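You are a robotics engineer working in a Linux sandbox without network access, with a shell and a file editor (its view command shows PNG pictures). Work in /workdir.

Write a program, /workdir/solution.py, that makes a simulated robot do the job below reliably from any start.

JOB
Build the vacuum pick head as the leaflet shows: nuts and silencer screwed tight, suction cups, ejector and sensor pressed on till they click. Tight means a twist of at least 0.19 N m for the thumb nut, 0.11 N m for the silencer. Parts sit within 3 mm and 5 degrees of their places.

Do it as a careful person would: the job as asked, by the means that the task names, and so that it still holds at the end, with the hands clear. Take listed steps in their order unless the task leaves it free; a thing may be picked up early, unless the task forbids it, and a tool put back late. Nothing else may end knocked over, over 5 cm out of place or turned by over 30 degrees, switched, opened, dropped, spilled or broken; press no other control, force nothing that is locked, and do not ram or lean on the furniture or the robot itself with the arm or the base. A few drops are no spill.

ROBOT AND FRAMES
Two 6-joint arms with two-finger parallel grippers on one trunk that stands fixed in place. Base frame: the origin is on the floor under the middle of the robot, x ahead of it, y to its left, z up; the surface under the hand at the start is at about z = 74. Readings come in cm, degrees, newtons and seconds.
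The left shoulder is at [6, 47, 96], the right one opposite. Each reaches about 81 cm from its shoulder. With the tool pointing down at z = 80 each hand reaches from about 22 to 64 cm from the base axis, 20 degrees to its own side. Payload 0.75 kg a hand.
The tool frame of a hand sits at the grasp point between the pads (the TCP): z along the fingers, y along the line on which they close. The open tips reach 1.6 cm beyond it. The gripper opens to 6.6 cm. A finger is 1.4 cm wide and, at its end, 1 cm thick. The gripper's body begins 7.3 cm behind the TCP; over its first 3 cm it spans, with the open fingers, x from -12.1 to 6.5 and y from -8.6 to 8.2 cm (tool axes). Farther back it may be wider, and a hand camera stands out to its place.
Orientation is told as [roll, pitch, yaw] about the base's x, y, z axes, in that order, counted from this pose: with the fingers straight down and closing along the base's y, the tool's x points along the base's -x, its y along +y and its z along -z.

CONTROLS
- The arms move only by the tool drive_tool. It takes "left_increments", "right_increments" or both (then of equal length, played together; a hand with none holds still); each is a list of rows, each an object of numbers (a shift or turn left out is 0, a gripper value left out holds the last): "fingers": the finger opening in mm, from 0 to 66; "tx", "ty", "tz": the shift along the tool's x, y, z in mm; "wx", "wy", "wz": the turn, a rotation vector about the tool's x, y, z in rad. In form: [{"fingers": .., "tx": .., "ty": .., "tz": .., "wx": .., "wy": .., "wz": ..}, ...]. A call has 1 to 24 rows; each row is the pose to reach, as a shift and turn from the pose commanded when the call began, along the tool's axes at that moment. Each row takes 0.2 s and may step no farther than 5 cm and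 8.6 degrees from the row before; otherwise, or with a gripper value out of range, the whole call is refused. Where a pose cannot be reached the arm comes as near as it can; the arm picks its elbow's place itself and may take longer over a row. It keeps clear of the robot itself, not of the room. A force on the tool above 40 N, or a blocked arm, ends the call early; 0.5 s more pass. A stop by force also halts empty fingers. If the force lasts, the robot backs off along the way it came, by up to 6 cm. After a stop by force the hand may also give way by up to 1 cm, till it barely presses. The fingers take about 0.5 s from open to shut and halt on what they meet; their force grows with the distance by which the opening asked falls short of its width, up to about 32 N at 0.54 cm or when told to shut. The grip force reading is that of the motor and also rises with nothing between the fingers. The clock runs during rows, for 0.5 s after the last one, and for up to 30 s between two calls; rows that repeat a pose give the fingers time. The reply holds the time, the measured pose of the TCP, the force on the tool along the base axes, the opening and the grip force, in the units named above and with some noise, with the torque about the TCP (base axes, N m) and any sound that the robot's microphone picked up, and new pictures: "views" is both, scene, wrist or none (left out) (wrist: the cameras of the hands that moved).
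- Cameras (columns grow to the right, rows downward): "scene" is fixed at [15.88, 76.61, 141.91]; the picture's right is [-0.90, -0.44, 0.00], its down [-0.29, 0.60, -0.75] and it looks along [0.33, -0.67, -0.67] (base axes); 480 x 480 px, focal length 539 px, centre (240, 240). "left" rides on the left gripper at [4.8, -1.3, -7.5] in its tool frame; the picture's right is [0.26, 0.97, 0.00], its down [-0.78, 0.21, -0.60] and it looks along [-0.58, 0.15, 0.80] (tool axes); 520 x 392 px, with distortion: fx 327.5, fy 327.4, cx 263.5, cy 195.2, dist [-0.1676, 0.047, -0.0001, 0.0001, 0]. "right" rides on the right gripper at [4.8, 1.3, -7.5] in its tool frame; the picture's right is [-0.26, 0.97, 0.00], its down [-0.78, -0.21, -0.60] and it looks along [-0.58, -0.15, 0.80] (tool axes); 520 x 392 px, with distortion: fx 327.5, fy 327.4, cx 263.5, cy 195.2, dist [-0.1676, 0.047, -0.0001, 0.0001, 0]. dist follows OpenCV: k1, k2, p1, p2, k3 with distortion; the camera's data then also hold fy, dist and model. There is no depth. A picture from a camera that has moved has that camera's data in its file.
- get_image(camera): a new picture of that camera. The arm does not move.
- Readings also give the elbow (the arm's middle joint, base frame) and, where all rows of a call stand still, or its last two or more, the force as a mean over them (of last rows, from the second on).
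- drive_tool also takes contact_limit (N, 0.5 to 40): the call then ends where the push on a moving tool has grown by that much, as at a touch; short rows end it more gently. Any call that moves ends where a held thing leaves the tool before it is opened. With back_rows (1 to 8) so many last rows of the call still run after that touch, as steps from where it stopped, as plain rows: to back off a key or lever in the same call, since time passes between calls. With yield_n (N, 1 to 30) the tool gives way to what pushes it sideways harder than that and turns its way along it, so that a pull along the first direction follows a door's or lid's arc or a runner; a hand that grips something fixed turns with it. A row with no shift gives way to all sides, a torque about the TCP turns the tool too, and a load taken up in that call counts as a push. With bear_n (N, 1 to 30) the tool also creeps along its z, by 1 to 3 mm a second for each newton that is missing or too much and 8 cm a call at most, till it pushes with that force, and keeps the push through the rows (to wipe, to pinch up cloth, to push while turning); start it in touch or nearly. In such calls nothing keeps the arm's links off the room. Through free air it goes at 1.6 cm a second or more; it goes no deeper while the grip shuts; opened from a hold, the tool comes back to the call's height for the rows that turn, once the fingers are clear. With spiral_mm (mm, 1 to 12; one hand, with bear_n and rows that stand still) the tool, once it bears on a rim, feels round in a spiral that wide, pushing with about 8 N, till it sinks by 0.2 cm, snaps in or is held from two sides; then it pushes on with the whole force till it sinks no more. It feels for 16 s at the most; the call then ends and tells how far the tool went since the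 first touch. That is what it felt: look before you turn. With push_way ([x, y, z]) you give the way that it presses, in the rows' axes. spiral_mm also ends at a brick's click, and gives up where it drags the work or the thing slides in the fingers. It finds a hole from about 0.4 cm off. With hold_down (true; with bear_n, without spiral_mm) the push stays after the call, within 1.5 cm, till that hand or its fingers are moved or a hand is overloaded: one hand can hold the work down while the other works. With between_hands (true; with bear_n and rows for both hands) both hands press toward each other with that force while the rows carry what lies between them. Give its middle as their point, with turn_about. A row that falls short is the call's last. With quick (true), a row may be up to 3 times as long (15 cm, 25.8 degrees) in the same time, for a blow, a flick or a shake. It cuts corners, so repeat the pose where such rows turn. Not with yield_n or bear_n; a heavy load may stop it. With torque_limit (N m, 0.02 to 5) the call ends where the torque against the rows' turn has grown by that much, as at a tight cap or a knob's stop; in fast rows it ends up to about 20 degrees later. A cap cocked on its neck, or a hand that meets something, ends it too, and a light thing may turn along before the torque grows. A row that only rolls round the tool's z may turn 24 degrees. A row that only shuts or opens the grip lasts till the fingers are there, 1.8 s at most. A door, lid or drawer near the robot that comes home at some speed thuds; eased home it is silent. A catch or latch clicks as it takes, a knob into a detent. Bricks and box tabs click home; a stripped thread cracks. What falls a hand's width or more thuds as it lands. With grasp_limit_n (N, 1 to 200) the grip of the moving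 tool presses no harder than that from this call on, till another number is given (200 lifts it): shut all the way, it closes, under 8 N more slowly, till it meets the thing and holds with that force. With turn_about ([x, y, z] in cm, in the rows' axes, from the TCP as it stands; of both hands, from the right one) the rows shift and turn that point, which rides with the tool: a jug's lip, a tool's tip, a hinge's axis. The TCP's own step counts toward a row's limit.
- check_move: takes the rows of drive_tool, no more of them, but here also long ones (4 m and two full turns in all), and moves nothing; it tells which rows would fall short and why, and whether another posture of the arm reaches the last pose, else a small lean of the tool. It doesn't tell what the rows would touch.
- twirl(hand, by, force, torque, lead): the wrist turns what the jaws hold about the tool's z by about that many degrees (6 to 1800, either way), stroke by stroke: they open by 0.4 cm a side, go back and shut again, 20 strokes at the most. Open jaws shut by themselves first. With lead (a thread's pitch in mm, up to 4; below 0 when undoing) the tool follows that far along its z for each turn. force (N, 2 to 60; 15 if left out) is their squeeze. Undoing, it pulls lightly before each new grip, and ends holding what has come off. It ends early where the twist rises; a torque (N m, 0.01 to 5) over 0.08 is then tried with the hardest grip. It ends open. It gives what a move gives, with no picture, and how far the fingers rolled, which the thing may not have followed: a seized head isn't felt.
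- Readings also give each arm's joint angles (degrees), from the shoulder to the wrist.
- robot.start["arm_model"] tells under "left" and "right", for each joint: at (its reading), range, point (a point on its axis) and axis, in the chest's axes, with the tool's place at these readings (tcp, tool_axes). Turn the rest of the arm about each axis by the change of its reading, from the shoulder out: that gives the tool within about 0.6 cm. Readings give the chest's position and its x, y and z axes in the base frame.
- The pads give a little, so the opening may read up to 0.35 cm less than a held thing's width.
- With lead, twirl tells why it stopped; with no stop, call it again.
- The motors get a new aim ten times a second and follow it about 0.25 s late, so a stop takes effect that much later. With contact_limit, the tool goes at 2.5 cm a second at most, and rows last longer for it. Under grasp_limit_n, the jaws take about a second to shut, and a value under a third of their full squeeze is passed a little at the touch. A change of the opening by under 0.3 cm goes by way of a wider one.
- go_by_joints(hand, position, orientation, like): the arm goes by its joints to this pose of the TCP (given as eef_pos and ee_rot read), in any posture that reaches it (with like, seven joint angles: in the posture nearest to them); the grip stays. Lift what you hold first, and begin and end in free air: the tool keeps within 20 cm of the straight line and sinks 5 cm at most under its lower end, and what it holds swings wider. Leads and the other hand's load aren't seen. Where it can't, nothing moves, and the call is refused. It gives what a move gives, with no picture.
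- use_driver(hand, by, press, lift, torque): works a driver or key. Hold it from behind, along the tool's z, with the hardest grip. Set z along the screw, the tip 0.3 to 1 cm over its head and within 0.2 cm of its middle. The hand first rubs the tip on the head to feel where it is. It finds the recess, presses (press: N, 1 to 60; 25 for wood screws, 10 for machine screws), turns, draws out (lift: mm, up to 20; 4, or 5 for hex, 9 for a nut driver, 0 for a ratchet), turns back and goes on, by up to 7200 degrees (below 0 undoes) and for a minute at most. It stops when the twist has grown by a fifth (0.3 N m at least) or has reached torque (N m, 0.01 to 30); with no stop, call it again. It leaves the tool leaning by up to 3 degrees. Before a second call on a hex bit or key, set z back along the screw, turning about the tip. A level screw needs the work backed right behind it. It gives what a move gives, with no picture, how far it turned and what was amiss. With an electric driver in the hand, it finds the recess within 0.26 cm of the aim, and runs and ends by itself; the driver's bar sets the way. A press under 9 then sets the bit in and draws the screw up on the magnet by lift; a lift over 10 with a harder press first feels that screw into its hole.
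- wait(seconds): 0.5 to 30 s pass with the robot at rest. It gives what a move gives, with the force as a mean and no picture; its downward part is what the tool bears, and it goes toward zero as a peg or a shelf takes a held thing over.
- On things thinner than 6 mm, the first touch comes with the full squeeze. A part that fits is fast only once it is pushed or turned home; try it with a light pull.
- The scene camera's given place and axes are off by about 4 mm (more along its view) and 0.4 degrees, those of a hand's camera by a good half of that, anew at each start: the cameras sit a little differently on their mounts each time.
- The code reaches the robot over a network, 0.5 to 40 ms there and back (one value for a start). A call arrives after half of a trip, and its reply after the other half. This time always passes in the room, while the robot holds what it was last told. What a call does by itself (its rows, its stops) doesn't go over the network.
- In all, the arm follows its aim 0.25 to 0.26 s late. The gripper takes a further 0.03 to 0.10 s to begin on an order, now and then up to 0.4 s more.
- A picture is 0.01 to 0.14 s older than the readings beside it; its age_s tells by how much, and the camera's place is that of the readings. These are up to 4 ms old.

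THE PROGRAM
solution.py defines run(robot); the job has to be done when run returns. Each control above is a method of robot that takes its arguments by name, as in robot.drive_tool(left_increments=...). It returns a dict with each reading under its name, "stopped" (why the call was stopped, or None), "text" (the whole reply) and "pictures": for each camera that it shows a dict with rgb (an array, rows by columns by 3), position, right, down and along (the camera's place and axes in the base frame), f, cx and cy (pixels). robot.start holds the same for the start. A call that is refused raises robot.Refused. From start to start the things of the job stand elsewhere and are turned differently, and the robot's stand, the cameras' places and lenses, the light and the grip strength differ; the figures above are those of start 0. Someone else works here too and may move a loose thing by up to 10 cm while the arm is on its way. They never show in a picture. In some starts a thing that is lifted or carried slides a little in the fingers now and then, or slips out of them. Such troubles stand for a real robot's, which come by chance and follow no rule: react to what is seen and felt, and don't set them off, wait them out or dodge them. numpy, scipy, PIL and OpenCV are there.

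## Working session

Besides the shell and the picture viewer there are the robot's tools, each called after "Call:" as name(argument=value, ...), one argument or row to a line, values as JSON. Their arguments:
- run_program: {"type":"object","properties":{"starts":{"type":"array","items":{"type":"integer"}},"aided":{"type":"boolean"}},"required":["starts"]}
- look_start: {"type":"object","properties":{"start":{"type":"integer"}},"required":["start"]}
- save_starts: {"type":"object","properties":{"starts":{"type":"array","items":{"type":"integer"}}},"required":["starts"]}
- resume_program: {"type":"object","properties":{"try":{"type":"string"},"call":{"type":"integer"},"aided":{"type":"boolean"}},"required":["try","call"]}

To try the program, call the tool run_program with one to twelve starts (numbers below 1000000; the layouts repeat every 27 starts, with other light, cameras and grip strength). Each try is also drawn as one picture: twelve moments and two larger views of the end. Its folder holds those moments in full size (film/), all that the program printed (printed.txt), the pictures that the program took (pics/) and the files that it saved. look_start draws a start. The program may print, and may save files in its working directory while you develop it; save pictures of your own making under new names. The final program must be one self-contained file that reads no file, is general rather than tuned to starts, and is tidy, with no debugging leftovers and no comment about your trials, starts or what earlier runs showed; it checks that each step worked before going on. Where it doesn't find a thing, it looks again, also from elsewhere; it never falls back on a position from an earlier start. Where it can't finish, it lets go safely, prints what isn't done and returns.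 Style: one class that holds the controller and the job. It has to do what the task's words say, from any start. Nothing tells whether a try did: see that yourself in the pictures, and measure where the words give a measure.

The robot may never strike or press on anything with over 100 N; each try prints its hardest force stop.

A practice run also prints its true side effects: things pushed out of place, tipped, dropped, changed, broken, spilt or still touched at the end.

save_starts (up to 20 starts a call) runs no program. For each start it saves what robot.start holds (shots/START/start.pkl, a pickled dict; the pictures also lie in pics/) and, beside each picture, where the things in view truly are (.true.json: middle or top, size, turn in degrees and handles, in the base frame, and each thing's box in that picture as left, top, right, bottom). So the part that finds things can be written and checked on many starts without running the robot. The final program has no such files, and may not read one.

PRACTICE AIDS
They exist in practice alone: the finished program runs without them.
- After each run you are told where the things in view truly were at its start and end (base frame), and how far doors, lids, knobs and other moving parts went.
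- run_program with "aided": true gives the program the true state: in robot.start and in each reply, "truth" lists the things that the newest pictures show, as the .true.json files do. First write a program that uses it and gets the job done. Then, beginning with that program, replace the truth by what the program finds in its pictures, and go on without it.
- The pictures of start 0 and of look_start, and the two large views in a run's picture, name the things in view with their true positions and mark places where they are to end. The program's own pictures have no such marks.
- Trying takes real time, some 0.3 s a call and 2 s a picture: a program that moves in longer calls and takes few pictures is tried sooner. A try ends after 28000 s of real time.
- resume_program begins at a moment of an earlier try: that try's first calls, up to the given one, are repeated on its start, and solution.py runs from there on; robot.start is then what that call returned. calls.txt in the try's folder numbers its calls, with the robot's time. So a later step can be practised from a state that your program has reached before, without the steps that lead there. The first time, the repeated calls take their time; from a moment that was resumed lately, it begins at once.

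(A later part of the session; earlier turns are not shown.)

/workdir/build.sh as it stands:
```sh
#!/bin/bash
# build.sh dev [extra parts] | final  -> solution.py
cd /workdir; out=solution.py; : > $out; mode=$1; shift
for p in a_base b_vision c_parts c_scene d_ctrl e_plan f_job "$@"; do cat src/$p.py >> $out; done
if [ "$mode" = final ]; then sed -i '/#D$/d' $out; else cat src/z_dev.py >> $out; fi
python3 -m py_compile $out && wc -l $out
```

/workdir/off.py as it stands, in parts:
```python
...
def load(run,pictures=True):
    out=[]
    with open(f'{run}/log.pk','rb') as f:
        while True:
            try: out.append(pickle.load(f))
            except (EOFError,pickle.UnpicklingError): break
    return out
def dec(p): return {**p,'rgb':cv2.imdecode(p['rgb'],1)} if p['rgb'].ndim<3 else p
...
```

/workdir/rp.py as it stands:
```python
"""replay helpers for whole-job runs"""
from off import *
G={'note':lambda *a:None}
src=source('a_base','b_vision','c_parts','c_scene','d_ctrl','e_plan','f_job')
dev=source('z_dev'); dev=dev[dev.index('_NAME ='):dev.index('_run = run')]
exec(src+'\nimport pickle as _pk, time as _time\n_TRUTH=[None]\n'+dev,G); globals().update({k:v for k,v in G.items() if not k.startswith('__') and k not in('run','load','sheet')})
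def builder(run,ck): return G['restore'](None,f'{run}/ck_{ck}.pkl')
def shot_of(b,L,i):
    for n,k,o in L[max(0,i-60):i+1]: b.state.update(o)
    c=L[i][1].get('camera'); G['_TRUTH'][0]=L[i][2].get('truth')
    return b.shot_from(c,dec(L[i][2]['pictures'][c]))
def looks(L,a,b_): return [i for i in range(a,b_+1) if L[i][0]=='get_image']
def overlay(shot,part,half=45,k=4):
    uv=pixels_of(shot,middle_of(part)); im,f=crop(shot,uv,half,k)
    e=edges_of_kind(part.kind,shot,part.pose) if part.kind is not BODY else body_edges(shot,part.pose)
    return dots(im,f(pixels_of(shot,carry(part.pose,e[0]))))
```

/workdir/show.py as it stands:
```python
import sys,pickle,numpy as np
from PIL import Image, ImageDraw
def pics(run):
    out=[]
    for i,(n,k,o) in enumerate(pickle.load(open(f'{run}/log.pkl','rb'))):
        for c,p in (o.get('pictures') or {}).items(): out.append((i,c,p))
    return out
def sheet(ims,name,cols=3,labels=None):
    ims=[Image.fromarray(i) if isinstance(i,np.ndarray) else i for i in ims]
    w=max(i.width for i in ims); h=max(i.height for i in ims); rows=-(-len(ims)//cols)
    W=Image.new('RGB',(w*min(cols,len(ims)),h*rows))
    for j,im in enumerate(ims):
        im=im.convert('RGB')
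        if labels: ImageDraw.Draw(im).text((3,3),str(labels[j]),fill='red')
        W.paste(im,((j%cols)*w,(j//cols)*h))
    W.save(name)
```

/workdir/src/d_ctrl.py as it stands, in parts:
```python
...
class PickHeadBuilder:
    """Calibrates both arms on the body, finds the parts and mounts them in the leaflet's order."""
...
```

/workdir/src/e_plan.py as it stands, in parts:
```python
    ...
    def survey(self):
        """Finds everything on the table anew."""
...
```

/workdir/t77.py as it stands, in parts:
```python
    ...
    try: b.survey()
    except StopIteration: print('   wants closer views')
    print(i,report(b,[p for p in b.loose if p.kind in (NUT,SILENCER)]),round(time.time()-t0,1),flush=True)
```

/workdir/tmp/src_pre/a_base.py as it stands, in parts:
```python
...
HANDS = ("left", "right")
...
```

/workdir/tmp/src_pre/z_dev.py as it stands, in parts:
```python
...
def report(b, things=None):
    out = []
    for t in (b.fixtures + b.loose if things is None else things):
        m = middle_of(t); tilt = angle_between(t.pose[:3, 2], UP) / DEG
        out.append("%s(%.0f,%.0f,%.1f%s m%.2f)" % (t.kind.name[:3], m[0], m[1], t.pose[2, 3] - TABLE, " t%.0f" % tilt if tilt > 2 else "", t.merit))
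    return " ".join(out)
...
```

```bash
cd /workdir && cat src/f_job.py
```

```text
    # ------------------------------------------------------------------------ taking and leaving

    def sight_part(self, hand, part, reaches, height=0.06):
        """Corrects a part's pose from where the hand is; the part must be about where it was.

        Half of the strip's edges match even where it has been moved along itself.
        """
        shot, middle = self.look(hand), middle_of(part)
        tilt = (0.2 if part.kind.profile and part.pose[2, 2] > 0.99 else 1.0) * DEG
        prior = about(part.pose, middle, firmness((tilt, tilt, 6 * DEG), (0.6, 0.6, height)))
        fit = fit_thing([shot], part.kind, part.pose, prior, reaches)
        note("  sight", part.kind.name, middle_of(Thing(part.kind, fit.pose)) - middle, round(angle_between(fit.pose[:3, 2], part.pose[:3, 2]) / DEG, 1), fit.count, round(fit.share, 2))  #D
        least = 0.62 if part.kind is STRIP else 0.45
        if fit.share < least or norm(middle_of(Thing(part.kind, fit.pose)) - middle) > 1.0:
            raise Setback(f"the {part.kind.name} is not where it was")
        part.pose = fit.pose

    def close_on(self, hand, width, squeeze=200):
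        stopped = self.set_fingers(hand, 0, squeeze)["stopped"]
        if squeeze > 20: note("  shut", self.gap(hand), width)  #D
        if stopped or not width - 0.55 < self.gap(hand) < width + 0.4:
            raise Setback("the fingers did not close on the part as they should")

    def grip(self, part, move):
        """Closes a hand on a part, looking at it before the way down and between the fingers."""
        tools, widths, _ = grasps_of(part.kind)
        hand, width = move.hand, widths[move.grasp]

        def tool():
            return level(part) @ tools[move.grasp, move.spin]

        self.travel(hand, tool() @ shift(z=-5), fingers=width + OPENING)
        self.sight_part(hand, part, (14, 9, 5, 3, 2))
        self.reach(hand, tool() @ shift(z=-2), 0.2, 0.3, 2)
        for _ in range(3):
            self.reach(hand, tool(), 0.1, 0.2, pace=1.0)
            self.sight_part(hand, part, (8, 5, 3, 2))
            miss = (inverse(tool()) @ self.tool(hand))[:3, 3]
            note("  at grasp", miss, truth_in_tool(self, hand, part))  #D
            if (np.abs(miss) < (0.22, 0.25, 0.33)).all():
                break
        held = seated(part.kind, inverse(self.tool(hand)) @ level(part))
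        self.close_on(hand, width)
        self.load = Load(hand, part.kind, width, held, held)
        self.check_load()

    def check_load(self):
        """Looks at a part that has just been taken; only now a nut shows surely which way is up."""
        load, shot = self.load, self.look(self.load.hand)
        fit = self.sight_load(load, shot, 2 * DEG, 0.3)
        load.seen = fit.pose
        note("  held", load.kind.name, fit.share, fit.count)  #D
        if load.kind is NUT:
            pose = upside_down(NUT, load.pose)
            flipped = replace(load, pose=pose, seen=pose)
            if self.sight_load(flipped, shot, 2 * DEG, 0.3).share > max(fit.share, 0.75):
                self.load = flipped
                raise Setback("the nut is the other way up")

    def sight_load(self, load, shot, turns, shifts, reaches=(14, 9, 5, 3, 2)):
        """Fits a held part to a shot, letting it turn and shift by about so much."""
        bare = replace(shot, camera=self.mount[load.hand], hidden=np.zeros_like(shot.hidden))
        prior = firmness(turns * np.array([0.08, 1, 0.08]), shifts * np.array([1, 0.07, 1]))
        return fit_thing([bare], load.kind, load.seen, about(load.seen, (0, 0, 0.8), prior),
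                         reaches, edges_past_fingers)

    def watch_load(self):
        """Follows a part that has slid in the fingers; returns the shot with the part hidden."""
        load = self.load
        shot = self.look(load.hand)
        still = self.sight_load(load, shot, 0.01 * DEG, 0.001, (2,))
        down = self.tool(load.hand)[2, :3] * (-1, 0, -1)
        fit = max((self.sight_load(replace(load, seen=shift(*way * down) @ load.seen), shot,
                                   0.1 * DEG, 0.3) for way in np.arange(-1, 2.1, 0.5)),
                  key=lambda fit: fit.share * fit.count)
        turned = self.sight_load(replace(load, seen=fit.pose), shot, 4 * DEG, 0.3)
        counts = still.count, fit.count, turned.count  #D
        if turned.count > 1.15 * max(fit.count, still.count):
            fit = turned
        slid = fit.pose @ inverse(load.seen)
        note("  load", vector_of(slid)[1] / DEG, carry(slid, load.pose[:3, 3]) - load.pose[:3, 3], fit.count, still.count, round(fit.share, 2), counts[1:], "H", load.pose[:3, 3], truth_in_tool(self, load.hand, load))  #D
        if fit.share > max(0.6, still.share / 0.75):
            load.pose = min(slid @ load.pose, fit.pose,
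                            key=lambda pose: norm((pose - load.pose)[:3, 3]))
            load.seen = fit.pose
            note("  SLID to", load.pose[:3, 3], load.pose is fit.pose)  #D
        return masked(shot, [Thing(load.kind, self.tool(load.hand) @ load.pose)], 3)

    def lift(self, part, move):
        self.grip(part, move)
        self.loose.remove(part)
        if self.slide(move.hand, shift(z=3.5) @ self.tool(move.hand))["stopped"]:
            raise Setback(f"the {part.kind.name} did not come up")

    def let_go(self, hand):
        """Opens the fingers a little and draws them back."""
        self.load = None
        self.relax(hand)
        self.set_fingers(hand, self.opening[hand])
        self.slide(hand, self.tool(hand) @ shift(z=-5))

    def best_spin(self, goal, seat=None):
        """Of the poses like the goal, the one to which the held part is most easily brought."""
        load = self.load
        goals = goal @ spins_of(load.kind)
        costs = self.tool_costs((goals @ inverse(load.pose))[None], np.array([load.width]),
                                self.things(), seat, -0.15)[HANDS.index(load.hand), 0]
        if np.isinf(costs).all():
            raise Setback(f"the {load.kind.name} cannot be brought there as it is held")
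        return goals[costs.argmin()]

    def put_down(self, rest):
        load, hand = self.load, self.load.hand
        rest = self.best_spin(rest)
        self.travel(hand, shift(z=3.5) @ rest @ inverse(load.pose))
        self.watch_load()
        tool = rest @ inverse(load.pose)
        self.descend(hand, shift(z=0.45) @ tool, 0.3)
        self.slide(hand, shift(z=-0.08) @ tool, 0.3, push=-1.5 * UP)
        note("  placed", self.tool(hand)[:3, 3] - tool[:3, 3], rest[:3, 3])  #D
        self.loose.append(Thing(load.kind, shift(*(self.tool(hand) - tool)[:2, 3]) @ rest))
        self.let_go(hand)

    def shift_part(self, part, move):
        """Takes a part to the rest of a move, and returns it as it then is."""
        note("SHIFT", part.kind.name, describe(part, move))  #D
        if np.isinf(move.cost):
            raise Setback(f"the {part.kind.name} cannot be grasped")
        self.lift(part, move)
        self.put_down(move.rest)
        return self.loose[-1]

    def put_aside(self, part, keep_clear):
        part = self.inspect(part)
        self.shift_part(part, self.way_aside(part, keep_clear))

    # ------------------------------------------------------------------------ moving by dragging

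    def bring_body_in_reach(self):
        """Drags the body by its bar till the hands can work on all of its seats."""
        while self.overreach(self.body) > 0:
            move, in_way = self.way_of_body()
            note("BODY", self.overreach(self.body), (move.rest - self.body)[:2, 3], vector_of(move.rest @ inverse(self.body))[2] / DEG, [p.kind.name for p in in_way], describe(Thing(BODY, self.body), move))  #D
            if in_way:
                way = vector_of(inverse(self.body) @ move.rest)
                self.put_aside(in_way[0], [Thing(BODY, self.body @ motion(share * way))
                                           for share in (0.3, 0.6, 1.0)])
            else:
                self.drag_body(move)
            self.spend()

    def drag_body(self, move):
        """Drags the body to the rest of a move; to turn it, the hand must turn farther."""
        hand, grasp = move.hand, grasps_of(BODY)[0][move.grasp, 0]
        self.travel(hand, self.body @ grasp @ shift(z=-6), fingers=3.6 + OPENING)
        before = self.body
        if not self.refit_body([self.look(hand)]) or norm((self.body - before)[:3, 3]) > 1.5:
            raise Setback("the body is not where it was")
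        for back in (2.5, 0):
            self.reach(hand, self.body @ grasp @ shift(z=-back), 0.15, 0.2)
        self.close_on(hand, 3.6)
        way = np.round(vector_of(inverse(self.body) @ move.rest)[2], 2)
        grasp = inverse(self.body) @ twisted(self.tool(hand), np.sign(way) * GRIP_PLAY)
        try:
            self.haul(hand, move.rest @ grasp)
        finally:
            body = self.tool(hand) @ inverse(grasp)
            x, y, _ = carry(body, (0, BAR_Y, 1.8))
            self.body = flat_pose(x, y, bearing(body[:3, 0])) @ shift(y=-BAR_Y)
        self.let_go(hand)
        self.find_body(self.views(self.outline(), (24, 36)))
        note("  dragged", (self.body - move.rest)[:2, 3], vector_of(move.rest @ inverse(self.body))[2] / DEG, self.overreach(self.body))  #D

    def haul(self, hand, goal):
        """Moves the tool level to a pose, pulling the harder the more a load holds it back."""
        pull = np.zeros(3)
        for _ in range(4):
            if self.slide(hand, goal, 1.0, push=pull)["stopped"]:
                raise Setback("a dragged thing is stuck")
            miss = (goal - self.tool(hand))[:3, 3] * (1, 1, 0)
            note("  haul", miss, pull, self.tool(hand)[2, 3] - goal[2, 3])  #D
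            if norm(miss) < 0.5:
                break
            pull = pull + unit(miss) * min(4 * norm(miss), 7)

    def sweep_strip(self, strip):
        """Draws a strip that lies beyond a grasp nearer, with the open fingers behind it."""
        hand, start, end, goal = self.way_of_sweep(strip)
        self.travel(hand, shift(z=3.5) @ start, fingers=6.6)
        self.sight_part(hand, strip, (14, 9, 5, 3, 2))
        self.descend(hand, start, 0.3)
        self.slide(hand, shift(z=-0.5) @ start, 0.3)
        self.haul(hand, shift(z=-0.5) @ end)
        self.slide(hand, shift(*unit((start - end)[:3, 3]) + UP) @ self.tool(hand))
        self.slide(hand, shift(z=4) @ self.tool(hand))
        strip.pose = goal

    def clear_channel(self, low, high):
        """Pushes what lies between bar and block off the body, with the tip of one finger."""
        hand, start, end = self.way_through_channel(low, high)
        self.travel(hand, start @ shift(z=-7), fingers=STRADDLE)
        before = self.body
        self.refit_body([self.look(hand)])
        start, end = self.body @ inverse(before) @ np.array([start, end])
        for back in (2.5, 0.7, 0):
            self.reach(hand, start @ shift(z=-back), 0.13, 0.2, pace=1.0)
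        self.slide(hand, end, 0.7)
        note("  cleared", carry(inverse(self.body), self.tool(hand)[:3, 3]), self.state[hand + "_contact_force"])  #D
        self.let_go(hand)

    # ------------------------------------------------------------------------ mounting

    def choose_part(self, seat):
        """The handiest part for a seat, as a close look shows it; one on the body goes first.

        A part that has been dropped and is not found may lie unseen in the body's channel.
        """
        def cost(part):
            way = min(self.way_to_seat(part, seat, self.things(part), 1).cost, 20)
            return way - part.merit * (40 if self.lies_over(PLATE, part) else 5)

        parts = [part for part in self.loose if part.kind is seat.kind]
        try:
            if not parts:
                raise Setback(f"no {seat.kind.name} is to be seen")
            return self.inspect(min(parts, key=cost))
        except Setback:
            if seat.kind in self.dropped:
                self.clear_channel(-5.5, 5.5)
            raise

    def fetch(self, seat):
        """Lifts a part for a seat, after whatever moves it takes to hold it rightly for that."""
        part = self.choose_part(seat)
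        while True:
            self.spend()
            if is_askew(part):
                move = self.way_aside(part)
            else:
                move = self.way_to_seat(part, seat, self.things(part))
            if np.isinf(move.cost):
                self.make_room(part, seat)
            elif move.rest is not None:
                part = self.shift_part(part, move)
            else:
                note("FETCH", part.kind.name, describe(part, move))  #D
                return self.lift(part, move)
            part = self.inspect(part)

    def make_room(self, part, seat):
        """Frees a part that cannot be grasped for its seat.

        It is pushed out of the body's channel, or a neighbour that bars the way is taken off;
        else the strip is drawn nearer, and a small part is taken out with the fingers brushing
        what is round it.
        """
        if self.lies_over(CHANNEL, part):
            x = carry(inverse(self.body), middle_of(part))[0]
            self.clear_channel(x, x)
            raise Setback(f"the {part.kind.name} lay in the body's channel")
        ends = [part, Thing(seat.kind, self.body @ seat.pose)]
        near = sorted(without(self.loose, part),
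                      key=lambda other: room_at(ends, points_of(other), 20.0).min())[:3]
        clearing = Thing(CLEARING, shift(*middle_of(part)[:2], TABLE))
        for gone in [[other] for other in near] + [near[:2], near]:
            if gone and self.way_to_seat(part, seat, self.things(part, *gone)).cost < np.inf:
                return self.put_aside(gone[0], [clearing])
        if part.kind is STRIP:
            return self.sweep_strip(part)
        return self.shift_part(part, self.way_aside(part, least=-0.3))

    def insert(self, seat):
        """Tries the held part on its seat, at places round about, till it goes home."""
        load, hand = self.load, self.load.hand
        place = inverse(self.body) @ self.best_spin(self.body @ seat.pose, seat)

        def home():
            return self.body @ place @ inverse(load.pose)

        rims = [0.0]
        self.begun.append(seat)
        for pecks in PECKS:
            self.travel(hand, shift(z=seat.travel + 3.5) @ home())
            if not self.refit_body([self.watch_load()]):
                raise Setback("the body is not where it was")
            mark_bias(self, seat)  #D
            outward = turn(z=bearing(home()[:3, 3] - self.shoulder[hand]))
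            for peck in pecks:
                entry = shift(*carry(outward, (*peck, seat.travel))) @ home()
                entered = self.enter(hand, seat, entry, rims)
                if entered and self.press(hand, seat, home()):
                    self.filled.append(seat)
                    return
                rise = entry[2, 3] + 0.8 - self.tool(hand)[2, 3]
                self.slide(hand, shift(z=rise) @ self.tool(hand), 1.0)
                if entered:
                    break
        raise Setback(f"the {seat.kind.name} does not go home")

    def enter(self, hand, seat, entry, rims):
        """Sets the part lightly on the mouth of its seat; tells whether it sinks in.

        rims holds the heights at which it has come to rest so far; a new one is added.
        """
        def height():
            return self.tool(hand)[2, 3] - entry[2, 3]

        def sunk():
            return self.clicked() or height() < min(max(rims), 0.15) - seat.depth

        self.sounds = ""
        self.descend(hand, shift(z=0.35) @ entry, 0.08)
        if not seat.depth:
            return True
        before = self.tool(hand)[:3, 3] - entry[:3, 3]  #D
        stopped = self.slide(hand, shift(z=-0.1) @ entry, 0.25, push=-4 * UP, rest=2)["stopped"]
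        first = height()  #D
        for most in (np.inf, -0.15):
            if not stopped and not sunk() and height() < most:
                stopped = self.bear_down(hand, 3.5)["stopped"]
        note("  peck", seat.kind.name, before, first, self.tool(hand)[:3, 3] - entry[:3, 3], self.sounds, true_miss(self, seat), sunk())  #D
        if stopped:
            raise Setback("the arm was stopped at the seat: " + stopped)
        rims.append(height())
        return sunk()

    def clicked(self):
        return "snap" in self.sounds or "click" in self.sounds

    def press(self, hand, seat, home):
        """Brings a part that has entered down to its seat or its thread; tells whether it did."""
        home = shift(*(self.tool(hand) - home)[:2, 3]) @ home
        if not seat.click:
            return bool(seat.twist) or self.lower(hand, home)
        for force in np.arange(4, seat.click + 3, 3):
            if self.clicked():
                break
            reply = (self.bear_down(hand, 3) if force > 4
                     else self.slide(hand, home, 0.3, push=-force * UP, rest=2))
            if reply["stopped"]:
                break
        note("  pressed", force, (self.tool(hand) - home)[2, 3], self.sounds)  #D
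        return self.clicked()

    def lower(self, hand, home):
        """Leads a part down its guides step by step, and works it free wherever it catches."""
        def height():
            return self.tool(hand)[2, 3] - home[2, 3]

        goal, sizes = height(), [0.3, 0.4, 0.5, 0.5, 0.6, 0.6]
        while goal > 0 or height() > 0.3:
            if height() < goal + 0.3:
                goal = max(height() - 0.45, -0.1)
                reply = self.slide(hand, shift(z=goal) @ home, 0.25, push=np.zeros(3))
            elif sizes:
                note("  caught", height(), goal, (self.tool(hand) - home)[:2, 3], self.load and true_miss(self, next(s for s in SEATS if s not in self.finished)))  #D
                self.bear_down(hand, 1.5)
                reply = self.wiggle(hand, sizes.pop(0))
                home = shift(*(self.tool(hand) - home)[:2, 3]) @ home
            else:
                return False
            if reply["stopped"]:
                return False
        note("  lowered", height())  #D
        return not self.bear_down(hand, 3)["stopped"]

    def screw(self, hand, seat, part, turns):
        """Runs a part down its thread in a grip that slips at its seat, then tightens it."""
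        turned = 0.0
        if turns:
            turned = STROKE - self.joints(hand)[5]
            self.roll(hand, STROKE, torque_limit=0.1)
        for _ in range(int(1.2 * seat.turns) + 5):
            self.turn_back(hand, seat, part, -STROKE)
            self.close_on(hand, seat.kind.grips[0][4], 10)
            stopped = self.roll(hand, STROKE, torque_limit=0.06)["stopped"]
            turned += STROKE + self.joints(hand)[5]
            note("  stroke", round(turned / DEG), bool(stopped), self.state[hand + "_ft_torque"][2], (inverse(self.body @ seat.pose) @ part.pose)[:3, 3], (self.tool(hand) - part.pose)[:3, 3])  #D
            due = turned > 2 * np.pi * (0.4 * turns if stopped else turns + 0.5)
            if due and self.tighten(hand, seat, part):
                return
        raise Setback(f"the {seat.kind.name} does not get tight")

    def turn_back(self, hand, seat, part, angle):
        """Turns the open hand back round a screwed part, and centres it there by sight."""
        _, _, grip, _, width = seat.kind.grips[0]

        def centre(across):
            tool = self.tool(hand)
            goal = swing(tool[:3, 2], -UP) @ tool
            goal[:3, 3] = *part.pose[:2, 3], TABLE + seat.pose[2, 3] + grip + 1.25
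            if norm((goal - tool)[:2, 3]) > across or abs((goal - tool)[2, 3]) > 0.25:
                note("  centre", (goal - tool)[:3, 3])  #D
                self.reach(hand, goal, 0.13, 0.2, pace=0.5)

        self.set_fingers(hand, width + OPENING)
        centre(0.45)
        self.roll(hand, angle)
        self.aim[hand] = self.aim[hand] @ turn(z=self.joints(hand)[5] - angle)
        self.sight_part(hand, part, (10, 6, 4, 2), 0.15)
        centre(0.22)

    def tighten(self, hand, seat, part):
        """Turns on with the hardest grip till the twist is well over what is asked for."""
        def twist_at(angle):
            return self.roll(hand, angle * DEG)[hand + "_ft_torque"][2]

        self.turn_back(hand, seat, part, -50 * DEG)
        friction = np.clip(twist_at(-45), 0.02, 0.08)
        self.close_on(hand, seat.kind.grips[0][4])
        twist = 0.0
        for angle in range(-42, 46, 3):
            twist = max(twist, twist_at(angle) - friction)
            if twist > 1.5 * seat.twist or angle > -12 and twist < 0.07:
                break
        note("  tighten", angle, round(twist, 3), friction, self.sounds)  #D
        return twist > 1.15 * seat.twist

    def offset(self, seat, part):
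        return (part.pose - self.body @ seat.pose)[:3, 3]

    def fit_on_seat(self, shots, seat):
        """The best fit of a seat's part to the shots, at any height on its way in."""
        others = [Thing(BODY_BUT_STUDS, self.body)] + self.mounted(self.body, seat)
        fits = [fit_thing(shots, seat.kind, self.body @ seat.pose @ shift(z=height),
                          firmness(0.7 * DEG, (0.04, 0.04, 0.3)), (6, 4, 3, 2),
                          partial(edges_among, others))
                for height in np.arange(0, seat.travel + 0.2, 0.45)]
        return max(fits, key=lambda fit: fit.share)

    def part_on(self, seat):
        """Looks at a seat from the side; returns the part as it stands there, if there is one."""
        shots = []
        for _ in range(3):
            home = Thing(seat.kind, self.body @ seat.pose)
            points = np.vstack([middle_of(home) + ring_of(6.0), points_of(home)[::12]])
            shots.append(self.view(points, (19, 30), shots, 45 * DEG))
            if not self.refit_body(shots):
                raise Setback("the body is not where it was")
            fit = self.fit_on_seat(shots, seat)
            part = Thing(seat.kind, fit.pose)
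            note("  sits", seat.kind.name, self.offset(seat, part), round(fit.share, 2), fit.count, truth_on_body(self, part, True))  #D
            if fit.share > 0.72 and norm(self.offset(seat, part)) < 0.22:
                break
        if fit.share > 0.66:
            self.filled = without(self.filled, seat) + [seat]
            return part
        self.begun, self.pushed = without(self.begun, seat), without(self.pushed, seat)
        if seat in self.filled:
            self.filled.remove(seat)
            raise Setback(f"the {seat.kind.name} has not stayed on its seat")
        self.renew_parts(shots, middle_of(home), [])
        return None

    def push_again(self, seat, part):
        """Takes hold of a part that stands on its seat, and pushes it home or else draws it off."""
        source = self.handling_costs(seat.kind, part.pose, self.things(but=seat), seat)
        move = self.best_move(source, [None], np.zeros((1, 1, 1)), 0)
        if np.isinf(move.cost):
            raise Setback(f"the {seat.kind.name} cannot be grasped on its seat")
        self.grip(part, move)
        home, self.sounds = shift(z=-self.offset(seat, part)[2]) @ self.tool(move.hand), ""
        if not self.press(move.hand, seat, home) and seat not in self.pushed:
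            self.filled.remove(seat)
            raise Setback(f"the {seat.kind.name} does not go home")

    def is_done(self, seat, part):
        """Whether a part has been made fast and is seen to sit at its place."""
        fast = seat in self.pushed or not (seat.click or seat.twist)
        allowed = 0.22 if self.pushed.count(seat) < 2 else 0.35
        return fast and norm(self.offset(seat, part)) < allowed

    def mount_part(self, seat):
        """Does what a seat still needs: its part set on it, made fast, and seen to sit there."""
        part = self.part_on(seat) if seat in self.begun else None
        if part is not None and self.is_done(seat, part):
            self.finished.append(seat)
        elif self.overreach(self.body) > 0:
            self.bring_body_in_reach()
        elif part is None:
            self.fetch(seat)
            self.insert(seat)
            self.finish(seat, seat.turns)
        else:
            self.push_again(seat, part)
            self.finish(seat, 0)

    def finish(self, seat, turns):
        """Lets go of the part on a seat, after screwing it tight if it has a thread."""
        load, self.load = self.load, None
        if seat.twist:
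            height = self.offset(seat, Thing(seat.kind, self.tool(load.hand) @ load.pose))[2]
            pose = self.body @ seat.pose @ shift(z=np.clip(height, 0, seat.travel))
            self.screw(load.hand, seat, Thing(seat.kind, pose), turns)
        self.pushed.append(seat)
        self.let_go(load.hand)

    # ------------------------------------------------------------------------ the job

    def spend(self):
        """Counts an effort, so that no step is tried for ever."""
        self.patience -= 1
        if self.state["clock"] > 3000: self.patience = -1  #D
        if self.patience < 0:
            raise Unfinished("a step took too many tries")

    def free_hands(self):
        """Puts down what is still held, and draws the fingers back from whatever they are at."""
        if self.load is not None:
            with suppress(*FAILURES):
                self.rescue_load()
        for hand in HANDS:
            if self.holds(hand) or self.tool(hand)[2, 3] < TABLE + 9:
                self.let_go(hand)

    def rescue_load(self):
        """Sets the held part down on a free place, upright if it can be."""
        load = self.load
        self.slide(load.hand, shift(z=4) @ self.tool(load.hand))
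        self.watch_load()
        ways = attitudes(load.kind, 8)
        rests = self.resting_places(load.kind, self.things(), ways, 2 + 8 // len(ways),
                                    SIDE[load.hand] * 20)
        tools = np.array([rest @ spins_of(load.kind) @ inverse(load.pose) for rest in rests])
        costs = self.tool_costs(tools, np.full(len(rests), load.width), self.things(), least=0)
        costs = costs[HANDS.index(load.hand)].min(1) + [3 - 3 * rest[2, 2] for rest in rests]
        self.put_down(rests[costs.argmin()])

    def persist(self, seat):
        """Works on a seat till it is finished; after a setback, frees the hands and looks round."""
        self.patience = 36
        while seat not in self.finished:
            self.spend()
            try:
                if self.in_doubt:
                    self.free_hands()
                    self.survey()
                    self.in_doubt = False
                self.mount_part(seat)
            except FAILURES as failure:
                note("SETBACK", failure, "" if isinstance(failure, Setback) else _tb.format_exc())  #D
                print("Setback:", failure)
                self.in_doubt = True
                self.patience -= 2

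    def prepare(self):
        """Finds the body, by the fixed camera or else from above, and calibrates the arms on it."""
        for attempt in range(4):
            with suppress(*FAILURES):
                shots = self.overview(attempt - 1) if attempt else [self.look("scene")]
                if self.locate_body(shots) and self.calibrate():
                    return
            note("SETBACK in calibration")  #D
            self.offsets = {hand: np.zeros(6) for hand in HANDS}
            self.mount = dict(self.stated_mount)
        raise Unfinished("the body was not seen well enough to calibrate the arms")

    def assemble(self):
        for seat in SEATS:
            self.persist(seat)
            checkpoint(self, str(SEATS.index(seat)))  #D

    def withdraw(self):
        """Takes the hands clear, with a last look at the whole head if it is complete."""
        self.free_hands()
        self.park("left")
        if len(self.finished) < len(SEATS):
            self.park("right")
        elif not self.refit_body([self.view(self.outline(), (36, 46), hands=["right"])]):
            print("The last look does not show the head as it was built.")

    def build(self):
        try:
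            self.prepare()
            checkpoint(self, "cal")  #D
            self.assemble()
        except Unfinished as trouble:
            print("Stopped:", trouble)
        try:
            self.withdraw()
        except FAILURES as failure:
            print("The hands may not be clear:", failure)
        missing = [seat.kind.name for seat in without(SEATS, *self.finished)]
        print("Not done: " + ", ".join(missing) if missing else "The pick head is built.")


def run(robot):
    PickHeadBuilder(robot).build()
```

```bash
cd /workdir && cat off.py | head -60; ls runs | tail -40; nproc; free -g | head -2
```

```text
"""offline helpers: replay of logged runs"""
import os; os.environ['OMP_NUM_THREADS']='1'; os.environ['OPENBLAS_NUM_THREADS']='1'
import pickle, glob, sys, time, json
import numpy as np, cv2
from PIL import Image, ImageDraw
from show import sheet
np.set_printoptions(linewidth=200,suppress=True,precision=2)
def source(*parts): return ''.join(open(f'/workdir/src/{p}.py').read() for p in parts)
def load(run,pictures=True):
    out=[]
    with open(f'{run}/log.pk','rb') as f:
        while True:
            try: out.append(pickle.load(f))
            except (EOFError,pickle.UnpicklingError): break
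    return out
def dec(p): return {**p,'rgb':cv2.imdecode(p['rgb'],1)} if p['rgb'].ndim<3 else p
class Fake:
    class Refused(Exception): pass
    def __init__(s,start): s.start={**start,'pictures':{c:dec(p) for c,p in start['pictures'].items()}}
def view(shot,k=1,g=125): return cv2.resize(np.clip(shot.rgb*g,0,255).astype(np.uint8),None,fx=k,fy=k,interpolation=cv2.INTER_CUBIC)
def dots(im,uv,k=1,col=(255,0,0),r=0):
    for q in np.reshape(uv,(-1,2)):
        if np.all(np.abs(q)<3000): cv2.circle(im,tuple(np.round((q+.5)*k-.5).astype(int).tolist()),r,col,-1)
    return im
def replay(G,run,ck='cal'):
    """builder with the checkpoint's calibration, and the run's log"""
    L=load(run); B=G['PickHeadBuilder']; B.init_job=getattr(B,'init_job',lambda s:None)
    b=B(Fake(L[0][2])); d=pickle.load(open(f'{run}/ck_{ck}.pkl','rb'))
    for k in ('offsets','mount','body','grey'): setattr(b,k,d[k])
    return b,L
def shot_at(b,L,i):
    for n,k,o in L[:i+1]: b.state.update(o)
    c=L[i][1].get('camera') or list(L[i][2]['pictures'])[0]
    return b.shot_from(c,dec(L[i][2]['pictures'][c]))
def grid(ims,cols,path='/workdir/tmp/a.png'):
    w=max(i.shape[1] for i in ims); h=max(i.shape[0] for i in ims); R=(len(ims)+cols-1)//cols
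    W=np.zeros((R*h,cols*w,3),np.uint8)
    for i,im in enumerate(ims): W[i//cols*h:i//cols*h+im.shape[0],i%cols*w:i%cols*w+im.shape[1]]=im
    Image.fromarray(W).save(path)
def crop(shot,uv,half,k,g=125):
    M=np.array([[k,0,k*(half-uv[0])+(k-1)/2],[0,k,k*(half-uv[1])+(k-1)/2]],float)
    im=cv2.warpAffine(np.clip(shot.rgb*g,0,255).astype(np.uint8),M,(int(2*half*k),)*2,flags=cv2.INTER_CUBIC)
    return im,(lambda p:np.asarray(p)@M[:,:2].T+M[:,2])
032_start217
032_start218
032_start219
032_start220
032_start221
032_start222
032_start223
032_start224
032_start225
032_start226
032_start227
033_start227
034_start162
034_start165
034_start169
034_start171
034_start172
034_start184
034_start201
034_start202
034_start204
034_start206
034_start207
034_start212
035_start141
035_start145
035_start148
035_start150
035_start152
035_start157
035_start160
035_start177
036_start141
036_start150
036_start152
036_start157
036_start177
036_start228
036_start229
036_start230
2
               total        used        free      shared  buff/cache   available
Mem:               3           0           3           0           0           3
```

```bash
cd /workdir && sed -n '/def overview/,/def inspect/p' src/e_plan.py; grep -n "def " src/e_plan.py; head -12 runs/036_start228/notes.txt | cut -c1-400; ls runs/036_start228 | head -30
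```

```text
    def overview(self, count):
        """Pictures of the whole table from both hands, from other places for each count."""
        ahead, aside, spin = ((0, 0, 0), (0, -4, 20), (2, 2, -15))[count % 3]
        shots = []
        for hand in sorted(HANDS, key=lambda name: abs(self.tool(name)[1, 3])):
            for x, y, height, yaw, lean in OVERVIEW:
                tool = leaning_tool(x + ahead * (x < 45), SIDE[hand] * (y + aside), TABLE + height,
                                    SIDE[hand] * (yaw + spin) * DEG, lean * DEG)
                if np.isfinite(self.posture_cost(hand, tool)):
                    self.travel(hand, tool, fingers=6.6)
                    shots.append(self.look(hand))
        return shots

    def refit_body(self, shots):
        """Corrects the body's place; tells whether the shots show it about there."""
        for reaches in ((10, 6, 4, 2, 2), (22, 15, 10, 6, 4, 2, 2)):
            fit = fit_model(shots, partial(assembly_edges, self.filled), self.body,
                            firmness((0.05 * DEG, 0.05 * DEG, 2 * DEG), (0.5, 0.5, 0.005)), reaches)
            note("  body", vector_of(inverse(self.body) @ fit.pose)[2:5] * (57.3, 1, 1), fit.count, round(fit.share, 2))  #D
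            if fit.share > 0.55 and fit.count > 25:
                self.body = flat_pose(*fit.pose[:2, 3], bearing(fit.pose[:3, 0]))
                return True
        return False

    def outline(self):
        return carry(self.body, body_edge_sets()[0][0][::4])

    def find_body(self, shots):
        """Finds the body in shots, where it was or else wherever it has gone."""
        if self.refit_body(fullest_shots(shots, self.outline(), 3)):
            return
        before = self.body
        found, _ = search_body(shots, self.body[:3, 3], 25, np.arange(0, 360, 4) * DEG,
                               not self.wanted(STRIP))
        for self.body in (found, before):
            if self.refit_body(self.views(self.outline(), (28, 40))):
                return
        raise Setback("the body is not to be seen")

    def survey(self):
        """Finds everything on the table anew."""
        shots = self.overview(self.surveys)
        self.surveys += 1
        self.table = find_table(shots)
        self.find_body(shots)
        self.fixtures, self.loose = [find_leaflet(shots)], []
        if self.wanted(STRIP):
            self.loose = [find_strip(shots, self.table, self.things())]
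        for kind in STANDS:
            self.fixtures.append(find_stand(shots, kind, self.table, self.things()))
        self.fixtures = [thing for thing in self.fixtures if thing.merit > 0.3]
        self.loose += self.new_parts(shots, self.table, without(SEATS, *self.filled))
        note("survey", report(self))  #D

    def new_parts(self, shots, area, expected):
        """The small loose parts that the shots show within an area.

        Expected grey parts that do not show by colour or bore are looked for by their edges, on
        the body's plate too.
        """
        small = [part for part in self.loose if part.kind is not STRIP]
        known = self.things(*small) + [Thing(s.kind, self.body @ s.pose) for s in self.begun]
        trays = [thing for thing in known if thing.kind in TRAYS]
        parts = find_parts(shots, partial(telltale_spots, without(known, *trays), area),
                           self.supports())
        parts = [part for i, part in enumerate(parts) if part.merit > (
            0.3 if count_of(part.kind, parts[:i]) < self.wanted(part.kind) else 0.55)]
        trays += [thing for thing in known if thing.kind is BODY]
        for kind in (NUT, SILENCER):
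            sure = [part for part in parts if part.merit > 0.6 or part.kind is not kind]
            lacking = count_of(kind, expected) - count_of(kind, sure)
            if lacking > 0:
                spots_in = partial(strange_spots, without(known, *trays) + sure, trays,
                                   np.add(area, [[2], [-2]]), [kind])
                more = [part for part in find_parts(shots, spots_in, self.supports())
                        if over(self.table, middle_of(part), 1.5)]
                note("second pass", kind.name, report(self, more[:4]))  #D
                more = [part for part in more[:lacking] if part.merit > 0.48]
                parts = more + [part for part in parts if room_at(more, middle_of(part)) > 0.5]
        return parts

    def renew_parts(self, shots, middle, expected):
        """Replaces what is known of the small parts round a place by what close shots show."""
        area = np.clip([middle - 9, middle + 9], *self.table)
        found = self.new_parts(shots, area, expected)
        self.loose = found + [old for old in self.loose if old.kind is STRIP or not (
            room_at(found, middle_of(old)) < 0.8 or over(area, middle_of(old), 2)
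            and min(view_cost(shot, middle_of(old)) for shot in shots) < 40)]

    def inspect(self, part):
3:    def mounted(self, body, but=None):
6:    def things(self, *left_out, but=None):
12:    def stands(self):
15:    def supports(self):
19:    def lies_over(self, box, thing):
23:    def wanted(self, kind):
26:    def overview(self, count):
39:    def refit_body(self, shots):
50:    def outline(self):
53:    def find_body(self, shots):
65:    def survey(self):
80:    def new_parts(self, shots, area, expected):
107:    def renew_parts(self, shots, middle, expected):
115:    def inspect(self, part):
143:    def tool_costs(self, tools, widths, things, seat=None, least=LEAST_ROOM):
166:    def handling_costs(self, kind, pose, things, seat=None, least=LEAST_ROOM):
171:    def resting_places(self, kind, things, ways, count, side=0.0):
188:    def best_move(self, source, rests, tables, onward):
194:    def way_to_seat(self, part, seat, things, effort=4):
218:    def way_aside(self, part, keep_clear=(), least=LEAST_ROOM):
232:    def overreach(self, bodies):
239:    def way_of_body(self):
265:    def way_through_channel(self, low, high):
292:    def way_of_sweep(self, strip):
[1] body [ 44.4 -10. ] 174.0 0.84
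[45] calibrated 14 [1.1  1.13 1.02 1.76 0.72 1.65 1.54 0.45 1.12 0.98 0.71 1.02 1.05 0.51] [ 42.96 -10.06] 175.97 [array([-1.23,  0.69, -0.81,  3.49,  1.98,  0.14]), array([ 0.4 , -0.04,  0.09, -1.32,  1.77, -1.8 ])]
[45] CK cal clock 131.9 cpu 20
[70]   body [ 0.   -0.02  0.03] 711 0.9
[70] survey lea(66,33,0.0 m0.75) ste(50,22,-0.1 m0.96) fit(46,-38,-0.1 m0.94) str(58,-40,0.0 m0.82) str(62,-42,0.7 t29 m0.94) eje(59,-23,0.1 m1.00) cup(34,27,0.0 m1.00) ste(56,7,-0.1 m0.99) ste(42,2,0.1 m0.94) sen(39,-24,0.0 m0.93) nut(34,-35,-0.0 m0.91) nut(31,-29,-0.0 m0.88) sil(46,-44,0.6 m0.87) ste(33,19,-0.0 m0.84) ste(51,37,-0.1 m0.83) nut(76,-5,0.6 t37 m0.61) cup(72,-9,0.7 t71 m0.34)
[70] BODY 4.43 [ 0. -1.] -36.0 [] right cost 0.9 lean 0/0 grip [ 0.   -2.8   3.05] -> [ 42.97 -11.08  74.  ] 1.0
[72]   body [-0.02  0.03 -0.04] 279 0.94
[75]   shut 3.59 3.6
[76]   haul [ 0.17 -0.14 -0.  ] [0. 0. 0.] 0.01
[83]   body [-0.69 -0.04  0.05] 1015 0.96
[83]   dragged [-0.09  0.01] -1.47 -1.43
[87] inspect stem [42.19  2.41 76.66] ste(42,2,0.0 m0.95)
calls.txt
ck_0.pkl
ck_1.pkl
ck_10.pkl
ck_2.pkl
ck_3.pkl
ck_4.pkl
ck_5.pkl
ck_6.pkl
ck_7.pkl
ck_8.pkl
ck_9.pkl
ck_cal.pkl
film
film.png
log.pk
notes.txt
pics
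printed.txt
solution.py
```

```bash
cd /workdir && cat > t80.py <<'E'
# first survey with the start picture's grey against the median of the first eight
from rp import *
tg=PickHeadBuilder.table_grey
def first(run,n):
    out=[]
    with open(f'{run}/log.pk','rb') as f:
        try:
            while len(out)<n: out.append(pickle.load(f))
        except EOFError: pass
    return out
for run in sys.argv[1:]:
    txt=open(run+'/notes.txt',errors='ignore').read().splitlines()
    i=int([l for l in txt if '] survey' in l][0][1:].split(']')[0]); L=first(run,i+1)
    new={c:[tg(dec(L[0][2]['pictures'][c])['rgb'])] for c in L[0][2]['pictures']}
    for n,k,o in L[1:]:
        if n=='get_image' and len(new[k['camera']])<8: new[k['camera']].append(tg(dec(o['pictures'][k['camera']])['rgb']))
    truth={}
    for n,k,o in L[45:]:
        for t in o.get('truth') or []: truth[(t['name'],tuple(np.round(np.array(t['centre'][:2])/2)))]=t
    print(run,[ (h,(np.median(new[h],0)/new[h][0]).round(2).tolist()) for h in HANDS])
    print('   true leaflet',[t['centre'] for t in truth.values() if 'leaflet' in t['name']][:1])
    for tag,g in (('old',{c:[v[0]]*8 for c,v in new.items()}),('new',{c:(v*8)[:8] if len(v)<8 else v for c,v in new.items()})):
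        b=builder(run,'cal'); b.greys=g; b.dropped=[]
        idx=looks(L,i-26,i)[-12:]; shots=[shot_of(b,L,j) for j in idx]; b.overview=lambda c:shots
        b.views=lambda *a:(_ for _ in ()).throw(StopIteration)
        try: b.survey()
        except StopIteration: print('   wants closer views')
        print('  ',tag,report(b),flush=True)
E
ls -d runs/*start127; time python3 t80.py runs/036_start228 $(ls -d runs/*start127 | tail -1) runs/036_start229 runs/036_start230
```

```text
runs/023_start127
runs/036_start228 [('left', [1.18, 1.05, 1.0]), ('right', [0.91, 0.9, 0.9])]
   true leaflet []
   old lea(66,33,0.0 m0.75) ste(50,22,-0.1 m0.96) fit(46,-38,-0.1 m0.94) str(58,-40,0.0 m0.82) str(62,-42,0.7 t29 m0.94) eje(59,-23,0.1 m1.00) cup(34,27,0.0 m1.00) ste(56,7,-0.1 m0.99) ste(42,2,0.1 m0.94) sen(39,-24,0.0 m0.93) nut(34,-35,-0.0 m0.91) nut(31,-29,-0.0 m0.88) sil(46,-44,0.6 m0.87) ste(33,19,-0.0 m0.84) ste(51,37,-0.1 m0.83) nut(76,-5,0.6 t37 m0.61) cup(72,-9,0.7 t71 m0.34)
   new lea(80,-1,0.0 m0.81) ste(50,22,-0.1 m0.98) fit(46,-38,-0.1 m0.94) str(58,-40,0.0 m0.82) str(62,-42,0.7 t29 m0.94) eje(59,-23,0.1 m1.00) ste(56,7,-0.1 m1.00) cup(34,27,0.0 m0.99) cup(67,26,-0.0 m0.98) cup(61,12,-0.1 m0.98) ste(42,2,0.1 m0.95) sen(39,-24,0.0 m0.93) cup(64,33,-0.2 m0.91) nut(34,-35,-0.0 m0.91) nut(31,-29,-0.0 m0.88) sil(46,-44,0.6 m0.87) ste(33,19,-0.0 m0.87) ste(51,37,-0.1 m0.83)Traceback (most recent call last):
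  File "/workdir/t80.py", line 13, in <module>
    i=int([l for l in txt if '] survey' in l][0][1:].split(']')[0]); L=first(run,i+1)
          ~~~~~~~~~~~~~~~~~~~~~~~~~~~~~~~~~~~^^^
IndexError: list index out of range

real	1m52.846s
user	1m51.931s
sys	0m0.620s
```

```bash
cd /workdir && cat > t81.py <<'E'
from rp import *
tg=PickHeadBuilder.table_grey
ims=[]
for d in sorted(glob.glob('shots/*'),key=lambda s:int(s.split('/')[1])):
    n=int(d.split('/')[1])
    if n<int(sys.argv[1]) or n>int(sys.argv[2]): continue
    s=pickle.load(open(d+'/start.pkl','rb')); out='%d L%d'%(n,n%27)
    for c in ('scene','left','right'):
        rgb=s['pictures'][c]['rgb']; g=tg(rgb); y=rgb.astype(np.float32).mean(2)
        noise=np.median(np.abs(y-cv2.blur(y,(3,3))))*1.5
        sharp=np.percentile(np.abs(cv2.Laplacian(cv2.GaussianBlur(y,(0,0),0.7),cv2.CV_32F)),99.7)/g.mean()*100
        out+=' | %s %s n%.1f s%.0f'%(c[0],g.round().astype(int).tolist(),noise,sharp)
    print(out,np.round(s['left_eef_pos']).astype(int),np.round(s['right_eef_pos']).astype(int),np.round(s['chest position']).astype(int))
E
ls shots | tr '\n' ' '; python3 t81.py 1000 1019
```

```text
0 1 10 1000 1001 1002 1003 1004 1005 1006 1007 1008 1009 1010 1011 1012 1013 1014 1015 1016 1017 1018 1019 11 12 13 14 15 16 17 18 19 2 20 21 22 23 24 25 26 27 28 29 3 4 5 6 7 8 9 1000 L1 | s [125, 122, 121] n0.9 s47 | l [119, 132, 141] n0.7 s31 | r [141, 138, 134] n0.8 s32 [ 35  70 106] [ 32 -16 105] [ 0  0 96]
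1001 L2 | s [146, 145, 144] n0.9 s41 | l [127, 122, 118] n0.8 s29 | r [122, 122, 121] n0.8 s37 [ 33  12 102] [ 28  -9 108] [ 0  0 96]
1002 L3 | s [97, 102, 104] n0.9 s54 | l [144, 152, 154] n0.8 s24 | r [158, 165, 168] n0.9 s19 [ 32  16 104] [ 32 -16 107] [ 0  0 96]
1003 L4 | s [149, 149, 150] n1.0 s56 | l [166, 169, 171] n0.8 s16 | r [159, 163, 167] n0.9 s29 [ 34  11 104] [ 37 -19 100] [ 0  0 96]
1004 L5 | s [138, 132, 131] n0.9 s44 | l [129, 130, 130] n0.8 s37 | r [132, 128, 126] n0.8 s16 [ 34  11 100] [ 33 -13 104] [ 0  0 96]
1005 L6 | s [125, 128, 124] n0.9 s44 | l [149, 146, 139] n0.9 s27 | r [164, 148, 139] n0.8 s17 [ 35   6 100] [ 30 -18 108] [ 0  0 96]
1006 L7 | s [140, 142, 140] n0.9 s61 | l [163, 154, 147] n0.8 s32 | r [154, 150, 147] n0.9 s29 [ 27  11 107] [ 30 -19 108] [ 0  0 96]
1007 L8 | s [116, 117, 123] n0.9 s54 | l [132, 131, 134] n0.8 s22 | r [134, 134, 139] n0.9 s40 [34  9 99] [ 36 -22 103] [ 0  0 96]
1008 L9 | s [124, 122, 123] n0.9 s42 | l [157, 149, 144] n0.8 s21 | r [157, 151, 148] n0.8 s23 [ 34  11 104] [ 38 -32 104] [ 0  0 96]
1009 L10 | s [164, 173, 174] n0.8 s36 | l [168, 169, 168] n0.9 s33 | r [150, 166, 174] n0.8 s19 [ 27  11 107] [ 33 -13 101] [ 0  0 96]
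1010 L11 | s [134, 133, 127] n0.9 s38 | l [132, 133, 135] n0.8 s33 | r [133, 140, 143] n0.8 s20 [37 19 98] [ 36 -21 103] [ 0  0 96]
1011 L12 | s [131, 122, 113] n0.9 s60 | l [136, 152, 155] n0.8 s32 | r [141, 138, 131] n0.8 s37 [36 68 97] [ 35 -22 105] [ 0  0 96]
1012 L13 | s [148, 153, 162] n1.0 s40 | l [141, 147, 157] n0.8 s24 | r [147, 152, 161] n0.8 s16 [ 34  10 101] [ 43 -26  99] [ 0  0 96]
1013 L14 | s [136, 141, 141] n0.9 s38 | l [112, 112, 110] n0.8 s32 | r [137, 136, 135] n0.8 s26 [ 31  17 106] [ 27 -10 107] [ 0  0 96]
1014 L15 | s [163, 161, 161] n0.9 s38 | l [147, 143, 140] n0.8 s33 | r [137, 135, 139] n0.8 s37 [ 37  29 102] [35 -2 95] [ 0  0 96]
1015 L16 | s [156, 151, 148] n0.9 s43 | l [145, 167, 178] n0.9 s38 | r [134, 136, 139] n0.8 s24 [ 33  12 103] [ 32 -16 106] [ 0  0 96]
1016 L17 | s [147, 146, 144] n1.0 s61 | l [173, 173, 169] n0.9 s19 | r [158, 157, 151] n0.8 s30 [ 34   8 102] [ 34 -24 103] [ 0  0 96]
1017 L18 | s [121, 127, 134] n0.9 s44 | l [145, 144, 145] n0.8 s20 | r [145, 147, 156] n0.9 s25 [ 33  14 102] [ 38 -18 101] [ 0  0 96]
1018 L19 | s [142, 137, 135] n1.0 s63 | l [118, 129, 140] n0.7 s13 | r [112, 115, 120] n0.8 s33 [38 63 94] [ 37 -29 101] [ 0  0 96]
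1019 L20 | s [137, 133, 129] n1.0 s58 | l [135, 133, 130] n0.8 s35 | r [135, 131, 129] n0.8 s24 [39 16 99] [ 33 -12  98] [ 0  0 96]
```

```bash
cd /workdir && ./build.sh dev && cp -r src old/src_037 && awk 'length>100 && !/#D$/' src/[a-f]_*.py | head
```

```text
2728 solution.py
```

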